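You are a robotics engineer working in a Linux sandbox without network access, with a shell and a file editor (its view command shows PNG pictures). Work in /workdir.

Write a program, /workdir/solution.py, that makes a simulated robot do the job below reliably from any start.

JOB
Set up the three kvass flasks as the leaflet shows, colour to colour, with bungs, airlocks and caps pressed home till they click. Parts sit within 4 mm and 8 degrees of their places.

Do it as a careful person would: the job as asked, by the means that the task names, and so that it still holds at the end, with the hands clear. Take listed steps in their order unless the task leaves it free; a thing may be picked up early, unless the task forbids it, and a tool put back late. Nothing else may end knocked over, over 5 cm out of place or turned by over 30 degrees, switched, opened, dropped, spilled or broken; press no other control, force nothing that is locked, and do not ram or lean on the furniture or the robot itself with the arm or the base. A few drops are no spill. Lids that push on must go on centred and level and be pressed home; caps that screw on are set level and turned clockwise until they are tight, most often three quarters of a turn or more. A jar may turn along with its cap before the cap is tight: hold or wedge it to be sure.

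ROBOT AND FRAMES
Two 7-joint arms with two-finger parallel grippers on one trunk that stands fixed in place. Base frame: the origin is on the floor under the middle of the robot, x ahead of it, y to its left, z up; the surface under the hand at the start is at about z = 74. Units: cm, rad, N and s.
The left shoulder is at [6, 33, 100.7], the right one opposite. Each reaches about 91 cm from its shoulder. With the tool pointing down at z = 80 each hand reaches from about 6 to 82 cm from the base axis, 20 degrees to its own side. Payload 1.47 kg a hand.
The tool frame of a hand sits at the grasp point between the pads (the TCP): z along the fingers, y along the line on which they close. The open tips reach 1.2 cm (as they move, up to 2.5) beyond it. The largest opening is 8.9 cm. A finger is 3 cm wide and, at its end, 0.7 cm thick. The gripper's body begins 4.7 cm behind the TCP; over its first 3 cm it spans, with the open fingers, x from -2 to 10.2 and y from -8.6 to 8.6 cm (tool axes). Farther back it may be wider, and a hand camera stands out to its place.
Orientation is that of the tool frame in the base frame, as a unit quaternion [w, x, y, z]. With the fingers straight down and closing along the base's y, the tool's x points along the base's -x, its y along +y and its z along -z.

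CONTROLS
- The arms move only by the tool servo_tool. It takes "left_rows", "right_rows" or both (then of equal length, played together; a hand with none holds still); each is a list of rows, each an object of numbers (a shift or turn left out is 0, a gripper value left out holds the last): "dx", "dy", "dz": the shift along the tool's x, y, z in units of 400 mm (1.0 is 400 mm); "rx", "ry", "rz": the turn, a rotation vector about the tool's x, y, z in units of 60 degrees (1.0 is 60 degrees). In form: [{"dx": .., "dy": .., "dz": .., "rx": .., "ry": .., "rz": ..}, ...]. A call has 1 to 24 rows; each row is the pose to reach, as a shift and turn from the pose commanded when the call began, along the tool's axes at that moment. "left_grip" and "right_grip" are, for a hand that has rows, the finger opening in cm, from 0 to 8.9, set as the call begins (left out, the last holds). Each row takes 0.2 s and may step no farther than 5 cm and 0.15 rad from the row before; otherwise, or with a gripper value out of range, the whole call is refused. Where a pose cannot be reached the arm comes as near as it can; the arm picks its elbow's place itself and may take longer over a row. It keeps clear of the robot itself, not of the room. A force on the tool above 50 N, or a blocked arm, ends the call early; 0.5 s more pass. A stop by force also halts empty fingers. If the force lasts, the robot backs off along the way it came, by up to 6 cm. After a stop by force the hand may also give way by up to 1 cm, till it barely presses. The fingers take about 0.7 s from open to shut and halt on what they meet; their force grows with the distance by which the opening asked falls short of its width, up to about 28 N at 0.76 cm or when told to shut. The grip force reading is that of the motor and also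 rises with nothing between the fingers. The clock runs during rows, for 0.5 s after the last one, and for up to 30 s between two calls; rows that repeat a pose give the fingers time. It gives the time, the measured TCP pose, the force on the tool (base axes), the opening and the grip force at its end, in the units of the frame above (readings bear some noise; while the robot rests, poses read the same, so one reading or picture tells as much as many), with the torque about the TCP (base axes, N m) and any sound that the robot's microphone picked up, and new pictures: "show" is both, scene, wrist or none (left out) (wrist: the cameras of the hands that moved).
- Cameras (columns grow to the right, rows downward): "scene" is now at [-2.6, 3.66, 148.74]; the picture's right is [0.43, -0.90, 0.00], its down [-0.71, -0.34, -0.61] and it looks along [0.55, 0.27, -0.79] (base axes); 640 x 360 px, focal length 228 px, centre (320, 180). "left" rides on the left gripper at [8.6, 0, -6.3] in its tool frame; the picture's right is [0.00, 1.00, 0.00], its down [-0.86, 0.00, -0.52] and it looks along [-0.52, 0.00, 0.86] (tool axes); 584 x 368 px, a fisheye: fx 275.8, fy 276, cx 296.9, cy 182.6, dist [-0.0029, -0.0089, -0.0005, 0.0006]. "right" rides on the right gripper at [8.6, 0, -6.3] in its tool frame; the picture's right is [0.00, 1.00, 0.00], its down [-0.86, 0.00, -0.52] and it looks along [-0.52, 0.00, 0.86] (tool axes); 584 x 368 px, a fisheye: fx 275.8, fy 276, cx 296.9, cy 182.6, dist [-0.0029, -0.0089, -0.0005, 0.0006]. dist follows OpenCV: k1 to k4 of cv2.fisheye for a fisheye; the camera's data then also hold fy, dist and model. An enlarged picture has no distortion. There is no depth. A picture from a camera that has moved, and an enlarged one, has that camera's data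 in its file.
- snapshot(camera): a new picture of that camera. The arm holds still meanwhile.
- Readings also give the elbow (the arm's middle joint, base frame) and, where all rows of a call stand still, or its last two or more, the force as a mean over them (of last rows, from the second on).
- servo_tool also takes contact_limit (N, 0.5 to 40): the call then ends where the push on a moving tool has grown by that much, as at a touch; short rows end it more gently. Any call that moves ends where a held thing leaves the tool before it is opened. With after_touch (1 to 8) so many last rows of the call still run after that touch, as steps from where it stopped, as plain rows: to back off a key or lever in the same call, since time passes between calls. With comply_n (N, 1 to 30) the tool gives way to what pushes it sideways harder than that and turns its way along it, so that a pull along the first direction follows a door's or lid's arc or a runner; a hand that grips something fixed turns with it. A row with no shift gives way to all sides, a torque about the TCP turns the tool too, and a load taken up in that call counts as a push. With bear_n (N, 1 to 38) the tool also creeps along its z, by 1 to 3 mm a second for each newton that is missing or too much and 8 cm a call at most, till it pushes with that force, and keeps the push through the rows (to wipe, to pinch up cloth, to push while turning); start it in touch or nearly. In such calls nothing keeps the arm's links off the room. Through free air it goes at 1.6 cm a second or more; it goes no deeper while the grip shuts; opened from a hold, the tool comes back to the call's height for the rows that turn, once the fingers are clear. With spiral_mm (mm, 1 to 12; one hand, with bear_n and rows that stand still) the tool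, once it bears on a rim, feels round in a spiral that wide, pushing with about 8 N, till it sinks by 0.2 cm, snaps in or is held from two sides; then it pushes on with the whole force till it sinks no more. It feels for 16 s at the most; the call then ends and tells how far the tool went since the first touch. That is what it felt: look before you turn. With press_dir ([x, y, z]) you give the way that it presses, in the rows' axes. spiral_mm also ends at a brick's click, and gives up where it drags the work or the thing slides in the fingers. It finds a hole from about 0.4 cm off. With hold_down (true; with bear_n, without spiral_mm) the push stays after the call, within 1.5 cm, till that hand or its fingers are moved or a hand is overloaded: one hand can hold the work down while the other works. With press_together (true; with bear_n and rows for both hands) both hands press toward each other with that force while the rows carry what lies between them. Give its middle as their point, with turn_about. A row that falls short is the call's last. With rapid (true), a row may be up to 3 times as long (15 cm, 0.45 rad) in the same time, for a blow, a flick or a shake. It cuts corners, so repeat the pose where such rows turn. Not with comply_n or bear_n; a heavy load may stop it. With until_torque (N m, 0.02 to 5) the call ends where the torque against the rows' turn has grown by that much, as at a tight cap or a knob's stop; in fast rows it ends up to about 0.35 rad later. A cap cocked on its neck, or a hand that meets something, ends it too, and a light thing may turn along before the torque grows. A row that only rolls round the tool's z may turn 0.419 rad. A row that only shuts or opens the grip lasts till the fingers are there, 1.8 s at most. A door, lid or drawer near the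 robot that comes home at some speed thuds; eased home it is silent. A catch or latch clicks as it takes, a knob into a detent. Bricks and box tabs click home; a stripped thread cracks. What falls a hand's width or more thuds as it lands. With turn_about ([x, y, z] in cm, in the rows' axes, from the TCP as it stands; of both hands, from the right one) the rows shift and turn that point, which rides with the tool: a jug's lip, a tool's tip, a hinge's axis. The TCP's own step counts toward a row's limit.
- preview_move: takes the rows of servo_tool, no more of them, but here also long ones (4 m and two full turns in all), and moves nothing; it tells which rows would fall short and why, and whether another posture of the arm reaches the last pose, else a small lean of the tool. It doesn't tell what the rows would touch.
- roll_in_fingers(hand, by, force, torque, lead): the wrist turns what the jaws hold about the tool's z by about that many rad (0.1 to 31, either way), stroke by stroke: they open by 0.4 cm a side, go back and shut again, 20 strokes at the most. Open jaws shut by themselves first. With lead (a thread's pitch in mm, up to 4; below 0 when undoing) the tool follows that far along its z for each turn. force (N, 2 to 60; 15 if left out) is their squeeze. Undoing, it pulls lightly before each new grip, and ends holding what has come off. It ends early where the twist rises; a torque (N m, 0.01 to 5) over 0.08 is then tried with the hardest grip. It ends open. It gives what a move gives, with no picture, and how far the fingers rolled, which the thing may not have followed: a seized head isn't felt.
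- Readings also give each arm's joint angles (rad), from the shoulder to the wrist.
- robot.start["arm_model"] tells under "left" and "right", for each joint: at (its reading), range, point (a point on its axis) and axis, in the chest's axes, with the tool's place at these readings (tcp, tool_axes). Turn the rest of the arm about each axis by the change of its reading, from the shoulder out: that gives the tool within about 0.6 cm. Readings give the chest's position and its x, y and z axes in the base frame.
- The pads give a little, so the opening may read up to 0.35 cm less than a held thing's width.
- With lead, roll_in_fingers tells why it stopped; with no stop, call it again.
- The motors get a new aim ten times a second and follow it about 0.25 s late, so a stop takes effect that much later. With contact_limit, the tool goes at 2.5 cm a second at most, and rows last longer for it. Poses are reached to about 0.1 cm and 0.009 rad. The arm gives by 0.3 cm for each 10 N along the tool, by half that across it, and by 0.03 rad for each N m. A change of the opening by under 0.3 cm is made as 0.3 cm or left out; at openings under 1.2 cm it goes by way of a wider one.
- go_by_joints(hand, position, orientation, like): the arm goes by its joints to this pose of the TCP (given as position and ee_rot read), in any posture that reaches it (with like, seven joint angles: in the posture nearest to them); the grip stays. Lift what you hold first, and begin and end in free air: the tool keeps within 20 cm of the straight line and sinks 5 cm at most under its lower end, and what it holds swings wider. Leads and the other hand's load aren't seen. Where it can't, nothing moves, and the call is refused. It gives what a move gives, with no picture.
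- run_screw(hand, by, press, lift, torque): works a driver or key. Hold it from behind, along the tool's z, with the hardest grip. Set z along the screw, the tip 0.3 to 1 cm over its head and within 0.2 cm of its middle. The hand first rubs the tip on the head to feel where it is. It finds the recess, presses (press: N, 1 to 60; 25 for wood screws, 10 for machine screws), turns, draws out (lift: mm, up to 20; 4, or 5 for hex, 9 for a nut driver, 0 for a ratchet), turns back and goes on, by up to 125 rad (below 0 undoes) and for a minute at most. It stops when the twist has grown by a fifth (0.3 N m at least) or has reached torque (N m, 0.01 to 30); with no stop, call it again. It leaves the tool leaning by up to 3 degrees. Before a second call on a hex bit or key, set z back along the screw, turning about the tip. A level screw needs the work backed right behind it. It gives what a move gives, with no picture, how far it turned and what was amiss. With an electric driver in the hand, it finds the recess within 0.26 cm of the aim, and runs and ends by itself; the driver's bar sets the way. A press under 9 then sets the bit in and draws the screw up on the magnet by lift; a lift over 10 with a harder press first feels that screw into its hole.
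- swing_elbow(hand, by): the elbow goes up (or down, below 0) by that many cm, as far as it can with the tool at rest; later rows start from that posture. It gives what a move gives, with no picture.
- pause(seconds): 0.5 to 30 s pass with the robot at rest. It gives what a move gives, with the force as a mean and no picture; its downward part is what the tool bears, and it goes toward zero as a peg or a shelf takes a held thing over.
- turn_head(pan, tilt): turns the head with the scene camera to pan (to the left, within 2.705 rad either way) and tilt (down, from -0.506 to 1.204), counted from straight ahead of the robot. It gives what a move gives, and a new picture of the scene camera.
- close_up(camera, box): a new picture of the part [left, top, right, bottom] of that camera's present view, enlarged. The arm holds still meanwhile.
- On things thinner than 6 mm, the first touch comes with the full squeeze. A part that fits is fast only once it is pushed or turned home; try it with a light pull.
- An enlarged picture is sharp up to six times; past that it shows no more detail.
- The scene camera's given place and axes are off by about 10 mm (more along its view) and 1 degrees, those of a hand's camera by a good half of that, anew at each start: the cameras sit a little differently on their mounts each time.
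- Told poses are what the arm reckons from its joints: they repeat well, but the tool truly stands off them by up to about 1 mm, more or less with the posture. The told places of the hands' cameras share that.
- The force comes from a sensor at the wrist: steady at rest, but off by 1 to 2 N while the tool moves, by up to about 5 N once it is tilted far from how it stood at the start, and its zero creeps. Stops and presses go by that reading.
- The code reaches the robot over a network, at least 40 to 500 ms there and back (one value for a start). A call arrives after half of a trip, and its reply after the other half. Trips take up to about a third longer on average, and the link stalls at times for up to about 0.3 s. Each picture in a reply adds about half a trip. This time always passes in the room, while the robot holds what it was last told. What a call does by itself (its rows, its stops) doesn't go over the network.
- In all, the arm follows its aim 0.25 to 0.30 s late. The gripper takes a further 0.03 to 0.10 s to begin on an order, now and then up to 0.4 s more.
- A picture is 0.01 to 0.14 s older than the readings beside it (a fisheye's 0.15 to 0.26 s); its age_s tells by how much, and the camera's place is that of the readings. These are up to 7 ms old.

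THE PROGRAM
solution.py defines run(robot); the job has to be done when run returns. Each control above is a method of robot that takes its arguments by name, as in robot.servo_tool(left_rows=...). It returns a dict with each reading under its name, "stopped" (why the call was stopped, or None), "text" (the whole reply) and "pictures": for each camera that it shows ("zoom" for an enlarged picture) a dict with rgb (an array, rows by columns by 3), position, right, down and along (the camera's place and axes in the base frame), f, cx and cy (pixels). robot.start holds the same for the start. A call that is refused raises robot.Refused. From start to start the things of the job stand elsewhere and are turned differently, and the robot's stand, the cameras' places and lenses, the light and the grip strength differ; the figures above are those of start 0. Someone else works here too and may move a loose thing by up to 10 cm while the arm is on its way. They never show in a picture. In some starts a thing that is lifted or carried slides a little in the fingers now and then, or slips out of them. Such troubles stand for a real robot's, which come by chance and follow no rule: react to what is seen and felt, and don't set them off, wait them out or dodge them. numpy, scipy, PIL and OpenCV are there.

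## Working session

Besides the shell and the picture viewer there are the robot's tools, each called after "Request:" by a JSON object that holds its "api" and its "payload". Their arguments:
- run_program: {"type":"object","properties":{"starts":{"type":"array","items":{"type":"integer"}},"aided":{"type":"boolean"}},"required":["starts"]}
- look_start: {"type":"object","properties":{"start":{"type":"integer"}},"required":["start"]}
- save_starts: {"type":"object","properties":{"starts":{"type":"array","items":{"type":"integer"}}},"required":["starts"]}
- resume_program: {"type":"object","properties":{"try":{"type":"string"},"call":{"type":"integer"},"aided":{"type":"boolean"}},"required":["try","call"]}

Start 0 reads:
clock: 0.0
left_position: [38.17, 26.23, 106.57]
left_ee_rot: [0.0, 0.0, 1.0, 0.0]
left_force: [0.0, 0.0, 0.0]
left_wrist_torque: [0.0, 0.0, 0.0]
left_finger_gap: 8.89
left_finger_force: 0.0
left_joint angles: [1.398, -0.853, -0.771, 2.194, -0.553, 1.625, -2.346]
left_elbow: [6.19, 52.89, 122.79]
right_position: [38.45, -7.37, 109.07]
right_ee_rot: [0.001, 0.001, 1.0, 0.001]
right_force: [0.0, 0.0, 0.0]
right_wrist_torque: [0.0, 0.0, 0.0]
right_finger_gap: 8.89
right_finger_force: 0.1
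right_joint angles: [0.714, -0.218, -0.04, 1.918, -0.009, 1.442, -2.464]
right_elbow: [5.22, -34.02, 130.4]
chest position: [-0.03, 0.01, 100.71]
chest axes: [[1.0, 0.0, 0.0], [0.0, 1.0, 0.0], [0.0, 0.0, 1.0]]
head pan, tilt: [0.449, 0.909]
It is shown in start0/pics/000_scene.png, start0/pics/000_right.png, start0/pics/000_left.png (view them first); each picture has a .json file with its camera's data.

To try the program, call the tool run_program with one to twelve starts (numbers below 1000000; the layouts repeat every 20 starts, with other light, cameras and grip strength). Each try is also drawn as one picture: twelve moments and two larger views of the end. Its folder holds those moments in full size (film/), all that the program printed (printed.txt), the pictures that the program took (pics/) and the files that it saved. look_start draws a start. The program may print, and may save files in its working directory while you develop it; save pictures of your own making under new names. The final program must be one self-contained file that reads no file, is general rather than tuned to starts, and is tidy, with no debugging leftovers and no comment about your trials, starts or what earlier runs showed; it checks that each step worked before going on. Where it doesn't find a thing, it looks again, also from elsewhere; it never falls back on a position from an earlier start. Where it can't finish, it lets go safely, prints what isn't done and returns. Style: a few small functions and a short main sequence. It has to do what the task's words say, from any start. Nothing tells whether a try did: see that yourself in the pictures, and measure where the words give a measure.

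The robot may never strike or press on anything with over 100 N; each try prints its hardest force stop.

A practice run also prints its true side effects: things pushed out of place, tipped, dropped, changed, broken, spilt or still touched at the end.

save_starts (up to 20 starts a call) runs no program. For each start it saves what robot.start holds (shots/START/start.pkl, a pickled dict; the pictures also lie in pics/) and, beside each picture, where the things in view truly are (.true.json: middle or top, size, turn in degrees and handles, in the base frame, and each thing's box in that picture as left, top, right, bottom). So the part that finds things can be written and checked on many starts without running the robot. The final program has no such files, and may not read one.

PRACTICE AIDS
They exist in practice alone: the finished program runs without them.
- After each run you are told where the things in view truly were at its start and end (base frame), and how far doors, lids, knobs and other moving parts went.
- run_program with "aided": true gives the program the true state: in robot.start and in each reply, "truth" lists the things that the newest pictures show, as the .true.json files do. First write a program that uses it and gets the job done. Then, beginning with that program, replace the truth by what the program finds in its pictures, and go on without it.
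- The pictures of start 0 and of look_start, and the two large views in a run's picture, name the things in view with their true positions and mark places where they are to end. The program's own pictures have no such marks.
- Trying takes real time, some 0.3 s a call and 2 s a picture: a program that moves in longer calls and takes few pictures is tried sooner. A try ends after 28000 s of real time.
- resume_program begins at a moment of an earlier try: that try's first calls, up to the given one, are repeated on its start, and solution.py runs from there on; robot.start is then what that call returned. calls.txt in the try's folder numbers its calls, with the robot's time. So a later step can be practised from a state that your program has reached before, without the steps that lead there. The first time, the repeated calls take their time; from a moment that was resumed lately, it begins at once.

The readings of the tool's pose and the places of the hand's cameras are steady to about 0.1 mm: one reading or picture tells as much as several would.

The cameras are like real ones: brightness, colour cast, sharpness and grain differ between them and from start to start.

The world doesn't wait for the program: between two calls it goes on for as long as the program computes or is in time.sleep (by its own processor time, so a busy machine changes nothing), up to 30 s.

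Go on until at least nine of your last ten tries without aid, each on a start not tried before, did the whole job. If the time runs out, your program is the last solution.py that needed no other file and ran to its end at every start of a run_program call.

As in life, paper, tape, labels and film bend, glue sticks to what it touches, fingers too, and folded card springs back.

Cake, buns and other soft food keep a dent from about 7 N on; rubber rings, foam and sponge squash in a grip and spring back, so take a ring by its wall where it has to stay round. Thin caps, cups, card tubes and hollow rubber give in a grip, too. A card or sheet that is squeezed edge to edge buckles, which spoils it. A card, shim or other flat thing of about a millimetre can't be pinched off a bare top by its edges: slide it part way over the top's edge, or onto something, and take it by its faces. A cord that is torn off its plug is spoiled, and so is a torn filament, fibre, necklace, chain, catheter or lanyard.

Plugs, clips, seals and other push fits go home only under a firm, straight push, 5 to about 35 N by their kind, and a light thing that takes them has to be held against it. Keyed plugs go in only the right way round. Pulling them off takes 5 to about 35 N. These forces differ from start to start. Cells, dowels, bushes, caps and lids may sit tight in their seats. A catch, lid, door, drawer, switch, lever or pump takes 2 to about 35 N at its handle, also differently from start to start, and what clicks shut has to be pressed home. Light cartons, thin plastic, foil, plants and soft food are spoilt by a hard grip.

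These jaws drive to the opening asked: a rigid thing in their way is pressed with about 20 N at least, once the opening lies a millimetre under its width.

```bash
cd /workdir; ls -laR . | head -50; for f in start0/pics/*.json; do echo $f; cat $f; echo; done; nproc; python3 -c "import cv2, numpy, scipy; print(cv2.__version__, numpy.__version__, scipy.__version__)"
```

```text
.:
total 16
drwxr-xr-x  4 agent agent 4096 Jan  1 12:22 .
drwxr-xr-x 22 root  root  4096 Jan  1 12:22 ..
drwxr-xr-x  2 agent agent 4096 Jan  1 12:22 pics
drwxr-xr-x  3 agent agent 4096 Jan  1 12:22 start0

./pics:
total 8
drwxr-xr-x 2 agent agent 4096 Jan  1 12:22 .
drwxr-xr-x 4 agent agent 4096 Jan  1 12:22 ..

./start0:
total 12
drwxr-xr-x 3 agent agent 4096 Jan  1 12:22 .
drwxr-xr-x 4 agent agent 4096 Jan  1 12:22 ..
drwxr-xr-x 2 agent agent 4096 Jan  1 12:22 pics

./start0/pics:
total 1116
drwxr-xr-x 2 agent agent   4096 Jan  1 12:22 .
drwxr-xr-x 3 agent agent   4096 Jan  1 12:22 ..
-rw-r--r-- 1 agent agent    270 Jan  1  1970 000_left.json
-rw-r--r-- 1 agent agent 374655 Jan  1  1970 000_left.png
-rw-r--r-- 1 agent agent    273 Jan  1  1970 000_right.json
-rw-r--r-- 1 agent agent 326226 Jan  1  1970 000_right.png
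-rw-r--r-- 1 agent agent    192 Jan  1  1970 000_scene.json
-rw-r--r-- 1 agent agent 415601 Jan  1  1970 000_scene.png
start0/pics/000_left.json
{"position": [29.51, 26.3, 112.8], "right": [-0.0002, 1.0, -0.0025], "down": [0.8549, 0.0015, 0.5187], "along": [0.5187, -0.002, -0.8549], "f": 275.8, "cx": 296.9, "cy": 182.6, "fy": 276.0, "dist": [-0.0029, -0.0089, -0.0005, 0.0006], "model": "fisheye", "age_s": 0.191}
start0/pics/000_right.json
{"position": [29.83, -7.49, 115.37], "right": [0.0018, 1.0, -0.0005], "down": [0.8544, -0.0013, 0.5198], "along": [0.5198, -0.0014, -0.8544], "f": 275.8, "cx": 296.9, "cy": 182.6, "fy": 276.0, "dist": [-0.0029, -0.0089, -0.0005, 0.0006], "model": "fisheye", "age_s": 0.177}
start0/pics/000_scene.json
{"position": [-2.6, 3.66, 148.74], "right": [0.4332, -0.9013, 0.0], "down": [-0.7114, -0.3419, -0.614], "along": [0.5534, 0.266, -0.7893], "f": 227.8, "cx": 320.0, "cy": 180.0, "age_s": 0.096}
2
4.12.0 2.3.5 1.16.1
```

View /workdir/start0/pics/000_scene.png

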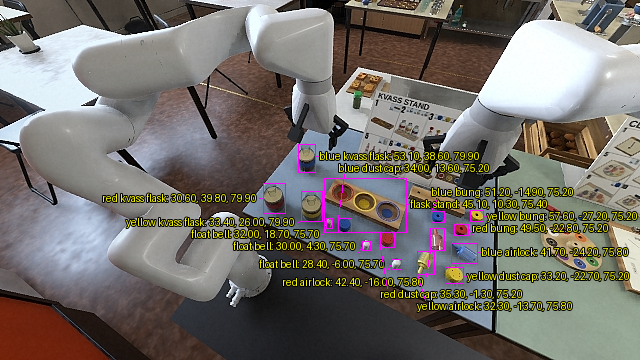

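View /workdir/start0/pics/000_right.png

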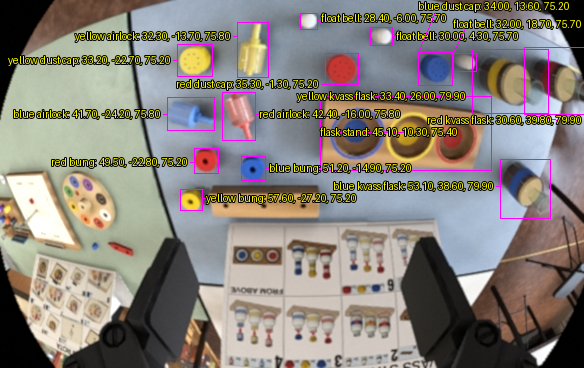

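View /workdir/start0/pics/000_left.png

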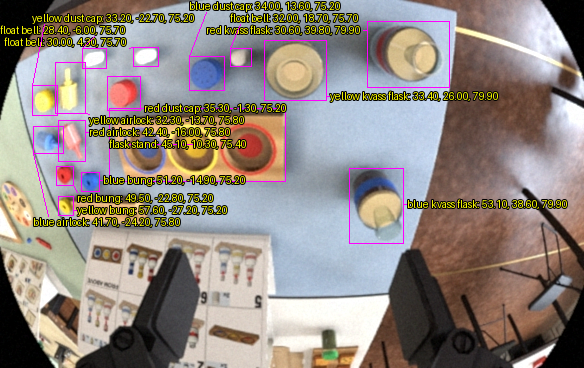

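Request:
{"api": "save_starts", "payload": {"starts": [0,1,2,3,4,5,6,7,8,9,10,11,12,13,14,15,16,17,18,19]}}

```text
shots/0: start.pkl, pics/000_scene.true.json, pics/000_right.true.json, pics/000_left.true.json
shots/1: start.pkl, pics/000_scene.true.json, pics/000_right.true.json, pics/000_left.true.json
shots/2: start.pkl, pics/000_scene.true.json, pics/000_right.true.json, pics/000_left.true.json
shots/3: start.pkl, pics/000_scene.true.json, pics/000_right.true.json, pics/000_left.true.json
shots/4: start.pkl, pics/000_scene.true.json, pics/000_right.true.json, pics/000_left.true.json
shots/5: start.pkl, pics/000_scene.true.json, pics/000_right.true.json, pics/000_left.true.json
shots/6: start.pkl, pics/000_scene.true.json, pics/000_right.true.json, pics/000_left.true.json
shots/7: start.pkl, pics/000_scene.true.json, pics/000_right.true.json, pics/000_left.true.json
shots/8: start.pkl, pics/000_scene.true.json, pics/000_right.true.json, pics/000_left.true.json
shots/9: start.pkl, pics/000_scene.true.json, pics/000_right.true.json, pics/000_left.true.json
shots/10: start.pkl, pics/000_scene.true.json, pics/000_right.true.json, pics/000_left.true.json
shots/11: start.pkl, pics/000_scene.true.json, pics/000_right.true.json, pics/000_left.true.json
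shots/12: start.pkl, pics/000_scene.true.json, pics/000_right.true.json, pics/000_left.true.json
shots/13: start.pkl, pics/000_scene.true.json, pics/000_right.true.json, pics/000_left.true.json
shots/14: start.pkl, pics/000_scene.true.json, pics/000_right.true.json, pics/000_left.true.json
shots/15: start.pkl, pics/000_scene.true.json, pics/000_right.true.json, pics/000_left.true.json
shots/16: start.pkl, pics/000_scene.true.json, pics/000_right.true.json, pics/000_left.true.json
shots/17: start.pkl, pics/000_scene.true.json, pics/000_right.true.json, pics/000_left.true.json
shots/18: start.pkl, pics/000_scene.true.json, pics/000_right.true.json, pics/000_left.true.json
shots/19: start.pkl, pics/000_scene.true.json, pics/000_right.true.json, pics/000_left.true.json
```

Request:
{"api": "look_start", "payload": {"start": 1}}

```text
clock: 0.0
left_position: [45.05, 21.77, 105.54]
left_ee_rot: [0.0, 0.0, 1.0, 0.0]
left_force: [0.0, 0.0, 0.0]
left_wrist_torque: [0.0, 0.0, 0.0]
left_finger_gap: 8.88
left_finger_force: 0.1
left_joint angles: [1.201, -0.368, -0.775, 2.039, -0.26, 1.379, -2.63]
left_elbow: [6.9, 40.9, 129.42]
right_position: [42.41, -18.54, 102.4]
right_ee_rot: [0.0, 0.0, 1.0, 0.0]
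right_force: [0.0, 0.0, 0.0]
right_wrist_torque: [0.0, 0.0, 0.0]
right_finger_gap: 8.88
right_finger_force: 0.1
right_joint angles: [1.421, -0.49, -0.862, 2.161, -0.377, 1.333, -2.428]
right_elbow: [8.32, -44.29, 128.2]
chest position: [0.01, 0.0, 100.67]
chest axes: [[1.0, 0.0, 0.0], [0.0, 1.0, 0.0], [0.0, 0.0, 1.0]]
head pan, tilt: [-0.052, 0.965]
pictures: runs/002_start1/pics/000_scene.png, runs/002_start1/pics/000_right.png, runs/002_start1/pics/000_left.png
```

```bash
cd /workdir; ls -R shots/0; cat shots/0/pics/000_scene.true.json; echo; python3 -c "
import pickle
d=pickle.load(open('shots/0/start.pkl','rb'))
for k,v in d.items():
    if k=='pictures':
        for c,p in v.items(): print(c,{a:(b if a!='rgb' else b.shape) for a,b in p.items()})
    else: print(k,repr(v))
"
```

```text
shots/0:
pics
start.pkl

shots/0/pics:
000_left.json
000_left.png
000_left.true.json
000_right.json
000_right.png
000_right.true.json
000_scene.json
000_scene.png
000_scene.true.json
{"time_s": 0.0, "things": [{"name": "flask stand", "centre": [45.1, 10.3, 75.4], "size": [28.0, 10.4, 2.9], "yaw": -91.0, "tilt": 0, "foot_top_z": [74.0, 76.9], "box": [324, 178, 406, 232]}, {"name": "red kvass flask", "centre": [30.6, 39.8, 79.9], "size": [7.0, 7.0, 11.8], "yaw": 5.0, "tilt": 0, "foot_top_z": [74.0, 85.8], "box": [263, 183, 285, 213]}, {"name": "float bell", "centre": [30.0, 4.3, 75.7], "size": [2.1, 2.1, 3.4], "yaw": 96.0, "tilt": 0, "foot_top_z": [74.0, 77.4], "box": [362, 241, 370, 250]}, {"name": "yellow kvass flask", "centre": [33.4, 26.0, 79.9], "size": [7.0, 7.0, 11.8], "yaw": 164.0, "tilt": 0, "foot_top_z": [74.0, 85.8], "box": [301, 191, 322, 221]}, {"name": "float bell", "centre": [28.4, -6.0, 75.7], "size": [2.1, 2.1, 3.4], "yaw": 76.0, "tilt": 0, "foot_top_z": [74.0, 77.4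], "box": [391, 259, 401, 269]}, {"name": "blue kvass flask", "centre": [53.1, 38.6, 79.9], "size": [7.0, 7.0, 11.8], "yaw": -135.0, "tilt": 0, "foot_top_z": [74.0, 85.8], "box": [298, 144, 315, 172]}, {"name": "float bell", "centre": [32.0, 18.7, 75.7], "size": [2.1, 2.1, 3.4], "yaw": 84.0, "tilt": 0, "foot_top_z": [74.0, 77.4], "box": [326, 218, 332, 228]}, {"name": "red bung", "centre": [49.5, -22.8, 75.2], "size": [3.8, 3.8, 2.4], "yaw": 33.0, "tilt": 0, "foot_top_z": [74.0, 76.4], "box": [454, 224, 468, 235]}, {"name": "red airlock", "centre": [42.4, -16.0, 75.8], "size": [3.6, 3.6, 7.6], "yaw": -76.0, "tilt": 90, "foot_top_z": [73.6, 77.9], "box": [430, 228, 444, 250]}, {"name": "red dust cap", "centre": [35.3, -1.3, 75.2], "size": [4.3, 4.3, 2.4], "yaw": 175.0, "tilt": 0, "foot_top_z": [74.0, 76.4], "box": [380, 232, 394, 247]}, {"name": "yellow bung", "centre": [57.6, -27.2, 75.2], "size": [3.8, 3.8, 2.4], "yaw": 118.0, "tilt": 0, "foot_top_z": [74.0, 76.4], "box": [470, 210, 483, 221]}, {"name": "yellow airlock", "centre": [32.3, -13.7, 75.8], "size": [3.6, 3.6, 7.6], "yaw": -102.0, "tilt": 90, "foot_top_z": [73.6, 77.9], "box": [417, 251, 434, 274]}, {"name": "yellow dust cap", "centre": [33.2, -22.7, 75.2], "size": [4.3, 4.3, 2.4], "yaw": -3.0, "tilt": 0, "foot_top_z": [74.0, 76.4], "box": [445, 267, 463, 283]}, {"name": "blue bung", "centre": [51.2, -14.9, 75.2], "size": [3.8, 3.8, 2.4], "yaw": 122.0, "tilt": 0, "foot_top_z": [74.0, 76.4], "box": [431, 211, 444, 222]}, {"name": "blue airlock", "centre": [41.7, -24.2, 75.8], "size": [3.6, 3.6, 7.6], "yaw": -19.0, "tilt": 90, "foot_top_z": [73.6, 77.9], "box": [451, 243, 477, 263]}, {"name": "blue dust cap", "centre": [34.0, 13.6, 75.2], "size": [4.3, 4.3, 2.4], "yaw": 6.0, "tilt": 0, "foot_top_z": [74.0, 76.4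], "box": [338, 218, 351, 232]}]}
stopped None
text 'clock: 0.0\nleft_position: [38.17, 26.23, 106.57]\nleft_ee_rot: [0.0, 0.0, 1.0, 0.0]\nleft_force: [0.0, 0.0, 0.0]\nleft_wrist_torque: [0.0, 0.0, 0.0]\nleft_finger_gap: 8.89\nleft_finger_force: 0.0\nleft_joint angles: [1.398, -0.853, -0.771, 2.194, -0.553, 1.625, -2.346]\nleft_elbow: [6.19, 52.89, 122.79]\nright_position: [38.45, -7.37, 109.07]\nright_ee_rot: [0.001, 0.001, 1.0, 0.001]\nright_force: [0.0, 0.0, 0.0]\nright_wrist_torque: [0.0, 0.0, 0.0]\nright_finger_gap: 8.89\nright_finger_force: 0.1\nright_joint angles: [0.714, -0.218, -0.04, 1.918, -0.009, 1.442, -2.464]\nright_elbow: [5.22, -34.02, 130.4]\nchest position: [-0.03, 0.01, 100.71]\nchest axes: [[1.0, 0.0, 0.0], [0.0, 1.0, 0.0], [0.0, 0.0, 1.0]]\nhead pan, tilt: [0.449, 0.909]'
clock 0.0
left_position [38.17, 26.23, 106.57]
left_ee_rot [0.0, 0.0, 1.0, 0.0]
left_force [0.0, 0.0, 0.0]
left_wrist_torque [0.0, 0.0, 0.0]
left_finger_gap 8.89
left_finger_force 0.0
left_joint angles [1.398, -0.853, -0.771, 2.194, -0.553, 1.625, -2.346]
left_elbow [6.19, 52.89, 122.79]
right_position [38.45, -7.37, 109.07]
right_ee_rot [0.001, 0.001, 1.0, 0.001]
right_force [0.0, 0.0, 0.0]
right_wrist_torque [0.0, 0.0, 0.0]
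right_finger_gap 8.89
right_finger_force 0.1
right_joint angles [0.714, -0.218, -0.04, 1.918, -0.009, 1.442, -2.464]
right_elbow [5.22, -34.02, 130.4]
chest position [-0.03, 0.01, 100.71]
chest axes [[1.0, 0.0, 0.0], [0.0, 1.0, 0.0], [0.0, 0.0, 1.0]]
head pan, tilt [0.449, 0.909]
scene {'position': array([ -2.6 ,   3.66, 148.74]), 'right': array([ 0.4332, -0.9013,  0.    ]), 'down': array([-0.7114, -0.3419, -0.614 ]), 'along': array([ 0.5534,  0.266 , -0.7893]), 'f': 227.8, 'cx': 320.0, 'cy': 180.0, 'age_s': 0.096, 'rgb': (360, 640, 3)}
right {'position': array([ 29.83,  -7.49, 115.37]), 'right': array([ 1.8e-03,  1.0e+00, -5.0e-04]), 'down': array([ 0.8544, -0.0013,  0.5198]), 'along': array([ 0.5198, -0.0014, -0.8544]), 'f': 275.8, 'cx': 296.9, 'cy': 182.6, 'fy': 276.0, 'dist': array([-0.0029, -0.0089, -0.0005,  0.0006]), 'model': 'fisheye', 'age_s': 0.177, 'rgb': (368, 584, 3)}
left {'position': array([ 29.51,  26.3 , 112.8 ]), 'right': array([-2.0e-04,  1.0e+00, -2.5e-03]), 'down': array([0.8549, 0.0015, 0.5187]), 'along': array([ 0.5187, -0.002 , -0.8549]), 'f': 275.8, 'cx': 296.9, 'cy': 182.6, 'fy': 276.0, 'dist': array([-0.0029, -0.0089, -0.0005,  0.0006]), 'model': 'fisheye', 'age_s': 0.191, 'rgb': (368, 584, 3)}
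arm_model {'left': {'at': [1.39749, -0.85329, -0.77161, 2.19388, -0.55362, 1.62508, -2.34642], 'range': [[-3.05433, 3.05433], [-2.02458, 2.05949], [-3.05433, 3.05433], [-0.05236, 3.15905], [-3.05433, 3.05433], [-1.65806, 3.10669], [-3.05433, 3.05433]], 'point': [[6.0, 33.0, 0.0], [6.0, 33.0, 0.0], [2.19, 54.74, 19.27], [6.22, 52.94, 22.1], [32.84, 31.65, 30.56], [32.84, 31.65, 30.56], [38.17, 26.23, 20.86]], 'axis': [[0.0, 0.0, -1.0], [0.985, 0.1725, 0.0], [0.13, -0.7421, -0.6576], [0.6269, 0.5753, -0.5254], [-0.6996, 0.7124, -0.0548], [0.7135, 0.7007, -0.0004], [0.0, 0.0006, 1.0]], 'slides': [False, False, False, False, False, False, False], 'tcp': [38.17, 26.22, 5.88], 'tool_axes': [[-1.0, -0.0008, 0.0], [-0.0008, 1.0, -0.0006], [0.0, -0.0006, -1.0]]}, 'right': {'at': [0.71367, -0.21869, -0.03979, 1.91777, -0.0082, 1.44077, -2.4644], 'range': [[-3.05433, 3.05433], [-2.02458, 2.05949], [-3.05433, 3.05433], [-0.05236, 3.15905], [-3.05433, 3.05433], [-1.65806, 3.10669], [-3.05433, 3.05433]], 'point': [[6.0, -33.0, 0.0], [6.0, -33.0, 0.0], [1.19, -37.16, 28.6], [5.2, -33.97, 29.74], [32.51, -12.14, 33.04], [32.51, -12.14, 33.04], [38.45, -7.38, 23.35]], 'axis': [[0.0, 0.0, 1.0], [-0.6547, 0.7559, 0.0], [-0.164, -0.1421, 0.9762], [-0.6248, 0.7807, 0.0086], [0.7736, 0.6206, -0.1281], [-0.6257, 0.7801, 0.0004], [0.0009, 0.0013, -1.0]], 'slides': [False, False, False, False, False, False, False], 'tcp': [38.47, -7.36, 8.37], 'tool_axes': [[-1.0, 0.0011, -0.0009], [0.0011, 1.0, 0.0013], [0.0009, 0.0013, -1.0]]}}
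```

View /workdir/runs/002_start1/pics/000_scene.png

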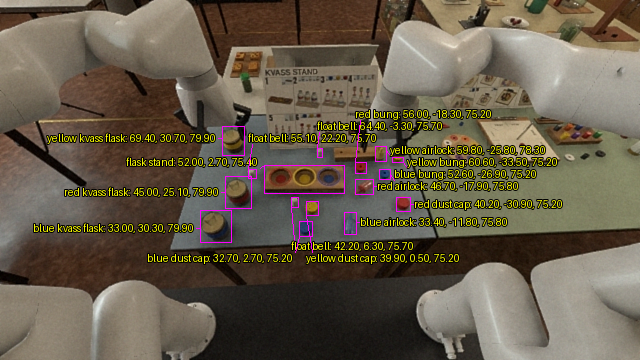

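```bash
cd /workdir; cat > solution.py <<'E'
import numpy as np
def run(robot):
    r=robot.close_up(camera="scene", box=[255,55,395,140])
    print({k:v for k,v in r.items() if k not in('pictures',)})
    print({k:v for k,v in r['pictures']['zoom'].items() if k!='rgb'}, r['pictures']['zoom']['rgb'].shape)
    robot.close_up(camera="scene", box=[260,60,330,105])
    robot.close_up(camera="scene", box=[315,60,385,105])
    robot.close_up(camera="scene", box=[260,95,330,140])
    robot.close_up(camera="scene", box=[315,95,385,140])
    robot.close_up(camera="scene", box=[180,115,440,255])
    robot.close_up(camera="scene", box=[320,135,420,195])
    r=robot.snapshot(camera="right")
    r=robot.snapshot(camera="left")
E
python3 - <<'E'
import json
for s in range(20):
    T={}
    for c in ['scene','left','right']:
        d=json.load(open(f'/workdir/shots/{s}/pics/000_{c}.true.json'))
        for t in d['things']:
            T[(t['name'],tuple(t['centre']))]=t
    print('start',s,len(T))
    for k in sorted(T):
        t=T[k]; print('   ',t['name'],t['centre'],t['size'],t['yaw'],t['tilt'],t['foot_top_z'], {a:b for a,b in t.items() if a not in ('name','centre','size','yaw','tilt','foot_top_z','box')} or '')
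    if s==5: break
E
```

```text
start 0 16
    blue airlock [41.7, -24.2, 75.8] [3.6, 3.6, 7.6] -19.0 90 [73.6, 77.9] 
    blue bung [51.2, -14.9, 75.2] [3.8, 3.8, 2.4] 122.0 0 [74.0, 76.4] 
    blue dust cap [34.0, 13.6, 75.2] [4.3, 4.3, 2.4] 6.0 0 [74.0, 76.4] 
    blue kvass flask [53.1, 38.6, 79.9] [7.0, 7.0, 11.8] -135.0 0 [74.0, 85.8] 
    flask stand [45.1, 10.3, 75.4] [28.0, 10.4, 2.9] -91.0 0 [74.0, 76.9] 
    float bell [28.4, -6.0, 75.7] [2.1, 2.1, 3.4] 76.0 0 [74.0, 77.4] 
    float bell [30.0, 4.3, 75.7] [2.1, 2.1, 3.4] 96.0 0 [74.0, 77.4] 
    float bell [32.0, 18.7, 75.7] [2.1, 2.1, 3.4] 84.0 0 [74.0, 77.4] 
    red airlock [42.4, -16.0, 75.8] [3.6, 3.6, 7.6] -76.0 90 [73.6, 77.9] 
    red bung [49.5, -22.8, 75.2] [3.8, 3.8, 2.4] 33.0 0 [74.0, 76.4] 
    red dust cap [35.3, -1.3, 75.2] [4.3, 4.3, 2.4] 175.0 0 [74.0, 76.4] 
    red kvass flask [30.6, 39.8, 79.9] [7.0, 7.0, 11.8] 5.0 0 [74.0, 85.8] 
    yellow airlock [32.3, -13.7, 75.8] [3.6, 3.6, 7.6] -102.0 90 [73.6, 77.9] 
    yellow bung [57.6, -27.2, 75.2] [3.8, 3.8, 2.4] 118.0 0 [74.0, 76.4] 
    yellow dust cap [33.2, -22.7, 75.2] [4.3, 4.3, 2.4] -3.0 0 [74.0, 76.4] 
    yellow kvass flask [33.4, 26.0, 79.9] [7.0, 7.0, 11.8] 164.0 0 [74.0, 85.8] 
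start 1 16
    blue airlock [33.4, -11.8, 75.8] [3.6, 3.6, 7.6] -95.0 90 [74.0, 77.6] 
    blue bung [52.6, -26.9, 75.2] [3.8, 3.8, 2.4] 174.0 0 [74.0, 76.4] 
    blue dust cap [32.7, 2.7, 75.2] [4.3, 4.3, 2.4] 4.0 0 [74.0, 76.4] 
    blue kvass flask [33.0, 30.3, 79.9] [7.0, 7.0, 11.8] 100.0 0 [74.0, 85.8] 
    flask stand [52.0, 2.7, 75.4] [28.0, 10.4, 2.9] -92.0 0 [74.0, 76.9] 
    float bell [42.2, 6.3, 75.7] [2.1, 2.1, 3.4] -33.0 0 [74.0, 77.4] 
    float bell [55.1, 22.2, 75.7] [2.1, 2.1, 3.4] -117.0 0 [74.0, 77.4] 
    float bell [64.4, -3.3, 75.7] [2.1, 2.1, 3.4] 79.0 0 [74.0, 77.4] 
    red airlock [46.7, -17.9, 75.8] [3.6, 3.6, 7.6] -145.0 90 [73.6, 77.9] 
    red bung [56.0, -18.3, 75.2] [3.8, 3.8, 2.4] -114.0 0 [74.0, 76.4] 
    red dust cap [40.2, -30.9, 75.2] [4.3, 4.3, 2.4] 179.0 0 [74.0, 76.4] 
    red kvass flask [45.0, 25.1, 79.9] [7.0, 7.0, 11.8] -54.0 0 [74.0, 85.8] 
    yellow airlock [59.8, -25.8, 78.3] [3.6, 3.6, 7.6] 137.0 3 [74.4, 82.3] 
    yellow bung [60.6, -33.5, 75.2] [3.8, 3.8, 2.4] -81.0 0 [74.0, 76.4] 
    yellow dust cap [39.9, 0.5, 75.2] [4.3, 4.3, 2.4] 24.0 0 [74.0, 76.4] 
    yellow kvass flask [69.4, 30.7, 79.9] [7.0, 7.0, 11.8] -52.0 0 [74.0, 85.8] 
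start 2 16
    blue airlock [53.5, -22.9, 75.8] [3.6, 3.6, 7.6] -21.0 90 [73.6, 77.9] 
    blue bung [36.2, 3.3, 75.2] [3.8, 3.8, 2.4] -154.0 0 [74.0, 76.4] 
    blue dust cap [41.4, 11.8, 75.2] [4.3, 4.3, 2.4] -157.0 0 [74.0, 76.4] 
    blue kvass flask [43.4, 43.5, 79.9] [7.0, 7.0, 11.8] -70.0 0 [74.0, 85.8] 
    flask stand [56.0, 14.6, 75.4] [28.0, 10.4, 2.9] -87.0 0 [74.0, 76.9] 
    float bell [38.2, 28.0, 75.7] [2.1, 2.1, 3.4] 101.0 0 [74.0, 77.4] 
    float bell [44.3, 32.2, 75.7] [2.1, 2.1, 3.4] 34.0 0 [74.0, 77.4] 
    float bell [56.2, 45.7, 75.7] [2.1, 2.1, 3.4] 100.0 0 [74.0, 77.4] 
    red airlock [44.4, 3.0, 75.8] [3.6, 3.6, 7.6] -77.0 90 [74.0, 77.6] 
    red bung [37.9, -15.8, 75.2] [3.8, 3.8, 2.4] -128.0 0 [74.0, 76.4] 
    red dust cap [45.0, -19.1, 75.2] [4.3, 4.3, 2.4] 60.0 0 [74.0, 76.4] 
    red kvass flask [54.2, 35.7, 79.9] [7.0, 7.0, 11.8] -84.0 0 [74.0, 85.8] 
    yellow airlock [53.4, -10.6, 75.8] [3.6, 3.6, 7.6] -122.0 90 [73.6, 77.9] 
    yellow bung [68.6, 5.9, 75.2] [3.8, 3.8, 2.4] -176.0 0 [74.0, 76.4] 
    yellow dust cap [42.5, 20.4, 75.2] [4.3, 4.3, 2.4] -125.0 0 [74.0, 76.4] 
    yellow kvass flask [71.9, 39.0, 79.9] [7.0, 7.0, 11.8] 142.0 0 [74.0, 85.8] 
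start 3 16
    blue airlock [58.3, -11.8, 75.8] [3.6, 3.6, 7.6] -35.0 90 [74.0, 77.6] 
    blue bung [42.1, -12.3, 75.2] [3.8, 3.8, 2.4] -176.0 0 [74.0, 76.4] 
    blue dust cap [71.4, 2.2, 75.2] [4.3, 4.3, 2.4] 106.0 0 [74.0, 76.4] 
    blue kvass flask [47.0, 34.4, 79.9] [7.0, 7.0, 11.8] -44.0 0 [74.0, 85.8] 
    flask stand [58.1, 10.5, 75.4] [28.0, 10.4, 2.9] -85.0 0 [74.0, 76.9] 
    float bell [43.0, 22.3, 75.7] [2.1, 2.1, 3.4] 51.0 0 [74.0, 77.4] 
    float bell [68.8, 12.3, 75.7] [2.1, 2.1, 3.4] -6.0 0 [74.0, 77.4] 
    float bell [72.1, 36.8, 75.7] [2.1, 2.1, 3.4] 167.0 0 [74.0, 77.4] 
    red airlock [50.0, -14.8, 75.8] [3.6, 3.6, 7.6] -110.0 90 [73.6, 77.9] 
    red bung [41.8, -19.4, 75.2] [3.8, 3.8, 2.4] 141.0 0 [74.0, 76.4] 
    red dust cap [49.4, -22.7, 75.2] [4.3, 4.3, 2.4] 33.0 0 [74.0, 76.4] 
    red kvass flask [58.4, 32.4, 79.9] [7.0, 7.0, 11.8] -128.0 0 [74.0, 85.8] 
    yellow airlock [57.4, -26.1, 75.8] [3.6, 3.6, 7.6] -3.0 90 [73.6, 77.9] 
    yellow bung [65.6, -13.9, 75.2] [3.8, 3.8, 2.4] -81.0 0 [74.0, 76.4] 
    yellow dust cap [46.9, 1.2, 75.2] [4.3, 4.3, 2.4] 151.0 0 [74.0, 76.4] 
    yellow kvass flask [73.1, 22.5, 79.9] [7.0, 7.0, 11.8] 80.0 0 [74.0, 85.8] 
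start 4 16
    blue airlock [33.6, -5.7, 75.8] [3.6, 3.6, 7.6] -180.0 90 [73.6, 77.9] 
    blue bung [50.2, -14.5, 75.2] [3.8, 3.8, 2.4] 147.0 0 [74.0, 76.4] 
    blue dust cap [27.9, -5.7, 75.2] [4.3, 4.3, 2.4] 92.0 0 [74.0, 76.4] 
    blue kvass flask [33.3, 39.0, 79.9] [7.0, 7.0, 11.8] 179.0 0 [74.0, 85.8] 
    flask stand [45.5, 8.0, 75.4] [28.0, 10.4, 2.9] -90.0 0 [74.0, 76.9] 
    float bell [54.8, 4.2, 75.7] [2.1, 2.1, 3.4] -71.0 0 [74.0, 77.4] 
    float bell [54.9, 9.4, 75.7] [2.1, 2.1, 3.4] -22.0 0 [74.0, 77.4] 
    float bell [60.9, 35.8, 75.7] [2.1, 2.1, 3.4] -128.0 0 [74.0, 77.4] 
    red airlock [25.2, -16.7, 75.8] [3.6, 3.6, 7.6] -112.0 90 [73.7, 77.9] 
    red bung [53.3, -27.5, 75.2] [3.8, 3.8, 2.4] 160.0 0 [74.0, 76.4] 
    red dust cap [41.8, -22.1, 75.2] [4.3, 4.3, 2.4] 93.0 0 [74.0, 76.4] 
    red kvass flask [33.2, 17.4, 79.9] [7.0, 7.0, 11.8] 44.0 0 [74.0, 85.8] 
    yellow airlock [40.8, -14.0, 75.8] [3.6, 3.6, 7.6] -14.0 90 [74.0, 77.6] 
    yellow bung [31.9, 5.5, 75.2] [3.8, 3.8, 2.4] -59.0 0 [74.0, 76.4] 
    yellow dust cap [32.0, -27.9, 75.2] [4.3, 4.3, 2.4] 30.0 0 [74.0, 76.4] 
    yellow kvass flask [52.2, 35.7, 79.9] [7.0, 7.0, 11.8] -42.0 0 [74.0, 85.8] 
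start 5 16
    blue airlock [32.8, -21.6, 75.8] [3.6, 3.6, 7.6] -73.0 90 [73.8, 77.8] 
    blue bung [36.0, -14.6, 75.2] [3.8, 3.8, 2.4] -75.0 0 [74.0, 76.4] 
    blue dust cap [26.5, 3.7, 75.2] [4.3, 4.3, 2.4] -36.0 0 [74.0, 76.4] 
    blue kvass flask [28.6, 34.4, 79.9] [7.0, 7.0, 11.8] -53.0 0 [74.0, 85.8] 
    flask stand [40.4, 6.1, 75.4] [28.0, 10.4, 2.9] 80.0 0 [74.0, 76.9] 
    float bell [37.9, 25.7, 75.7] [2.1, 2.1, 3.4] -34.0 0 [74.0, 77.4] 
    float bell [40.7, 34.1, 75.7] [2.1, 2.1, 3.4] -24.0 0 [74.0, 77.4] 
    float bell [43.0, 38.7, 75.7] [2.1, 2.1, 3.4] -143.0 0 [74.0, 77.4] 
    red airlock [54.6, -25.1, 75.8] [3.6, 3.6, 7.6] -128.0 90 [73.6, 77.9] 
    red bung [21.2, -23.0, 75.2] [3.8, 3.8, 2.4] 65.0 0 [74.0, 76.4] 
    red dust cap [28.0, 18.9, 75.2] [4.3, 4.3, 2.4] 104.0 0 [74.0, 76.4] 
    red kvass flask [35.2, 46.7, 79.9] [7.0, 7.0, 11.8] -130.0 0 [74.0, 85.8] 
    yellow airlock [45.1, -20.1, 75.8] [3.6, 3.6, 7.6] -38.0 90 [73.6, 77.9] 
    yellow bung [25.0, 11.8, 75.2] [3.8, 3.8, 2.4] -24.0 0 [74.0, 76.4] 
    yellow dust cap [23.8, -3.9, 75.2] [4.3, 4.3, 2.4] -60.0 0 [74.0, 76.4] 
    yellow kvass flask [55.3, 45.6, 79.9] [7.0, 7.0, 11.8] 135.0 0 [74.0, 85.8] 
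```

Request:
{"api": "run_program", "payload": {"starts": [1]}}

```text
start 1: the program ran to its end; ended at 2 s after 9 calls; force stops 0; side effects: none; picture: runs/003_start1/film.png
truly, at the start (base frame, cm): flask stand middle [52.0, 2.7, 75.4], turned -92.0 degrees; red kvass flask middle [45.0, 25.1, 79.9], turned -54.0 degrees; float bell middle [55.1, 22.2, 75.7], turned -117.0 degrees; yellow kvass flask middle [69.4, 30.7, 79.9], turned -52.0 degrees; float bell middle [42.2, 6.3, 75.7], turned -33.0 degrees; blue kvass flask middle [33.0, 30.3, 79.9], turned 100.0 degrees; float bell middle [64.4, -3.3, 75.7], turned 79.0 degrees; red bung middle [56.0, -18.3, 75.2], turned -114.0 degrees; red airlock middle [46.7, -17.9, 75.8], turned -145.0 degrees; red dust cap middle [40.2, -30.9, 75.2], turned 179.0 degrees; yellow bung middle [60.6, -33.5, 75.2], turned -81.0 degrees; yellow airlock middle [59.8, -25.8, 78.3], turned 137.0 degrees; yellow dust cap middle [39.9, 0.5, 75.2], turned 24.0 degrees; blue bung middle [52.6, -26.9, 75.2], turned 174.0 degrees; blue airlock middle [33.4, -11.8, 75.8], turned -95.0 degrees; blue dust cap middle [32.7, 2.7, 75.2], turned 4.0 degrees
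truly, at the end (base frame, cm): flask stand middle [52.0, 2.7, 75.4], turned -92.0 degrees; red kvass flask middle [45.0, 25.1, 79.9], turned -54.0 degrees; float bell middle [55.1, 22.2, 75.7], turned -117.0 degrees; yellow kvass flask middle [69.4, 30.7, 79.9], turned -52.0 degrees; float bell middle [42.2, 6.3, 75.7], turned -33.0 degrees; blue kvass flask middle [33.0, 30.3, 79.9], turned 100.0 degrees; float bell middle [64.4, -3.3, 75.7], turned 79.0 degrees; red bung middle [56.0, -18.3, 75.2], turned -114.0 degrees; red airlock middle [46.7, -17.9, 75.8], turned -145.0 degrees; red dust cap middle [40.2, -30.9, 75.2], turned 179.0 degrees; yellow bung middle [60.6, -33.5, 75.2], turned -81.0 degrees; yellow airlock middle [59.8, -25.8, 78.3], turned 137.0 degrees; yellow dust cap middle [39.9, 0.5, 75.2], turned 24.0 degrees; blue bung middle [52.6, -26.9, 75.2], turned 174.0 degrees; blue airlock middle [33.4, -11.8, 75.8], turned -95.0 degrees; blue dust cap middle [32.7, 2.7, 75.2], turned 4.0 degrees
{'stopped': None, 'text': '4.24 times; it has an f, cx and cy of its own', '4.24 times; it has an f, cx and cy of its own': ''}
{'position': array([ -2.17,  -0.42, 148.29]), 'right': array([-0.0517, -0.9987,  0.    ]), 'down': array([-0.8206,  0.0425, -0.5699]), 'along': array([ 0.5691, -0.0295, -0.8217]), 'f': 1049.5, 'cx': 298.8, 'cy': 529.4, 'age_s': 0.115} (360, 640, 3)
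```

```bash
cd /workdir; ls -R runs/003_start1; cat runs/003_start1/calls.txt
```

```text
runs/003_start1:
calls.txt
film
film.png
pics
printed.txt
solution.py

runs/003_start1/film:
00_0s.png
01_0s.png
02_0s.png
03_0s.png
04_0s.png
05_0s.png
06_2s.png
07_2s.png
08_2s.png
09_2s.png
10_2s.png
11_2s.png

runs/003_start1/pics:
000_left.json
000_left.png
000_right.json
000_right.png
000_scene.json
000_scene.png
001_zoom.json
001_zoom.png
002_zoom.json
002_zoom.png
003_zoom.json
003_zoom.png
004_zoom.json
004_zoom.png
005_zoom.json
005_zoom.png
006_zoom.json
006_zoom.png
007_zoom.json
007_zoom.png
008_right.json
008_right.png
009_left.json
009_left.png
1 0.1 s close_up
2 0.3 s close_up
3 0.5 s close_up
4 0.6 s close_up
5 0.8 s close_up
6 0.9 s close_up
7 1.1 s close_up
8 1.2 s snapshot
9 1.4 s snapshot
```

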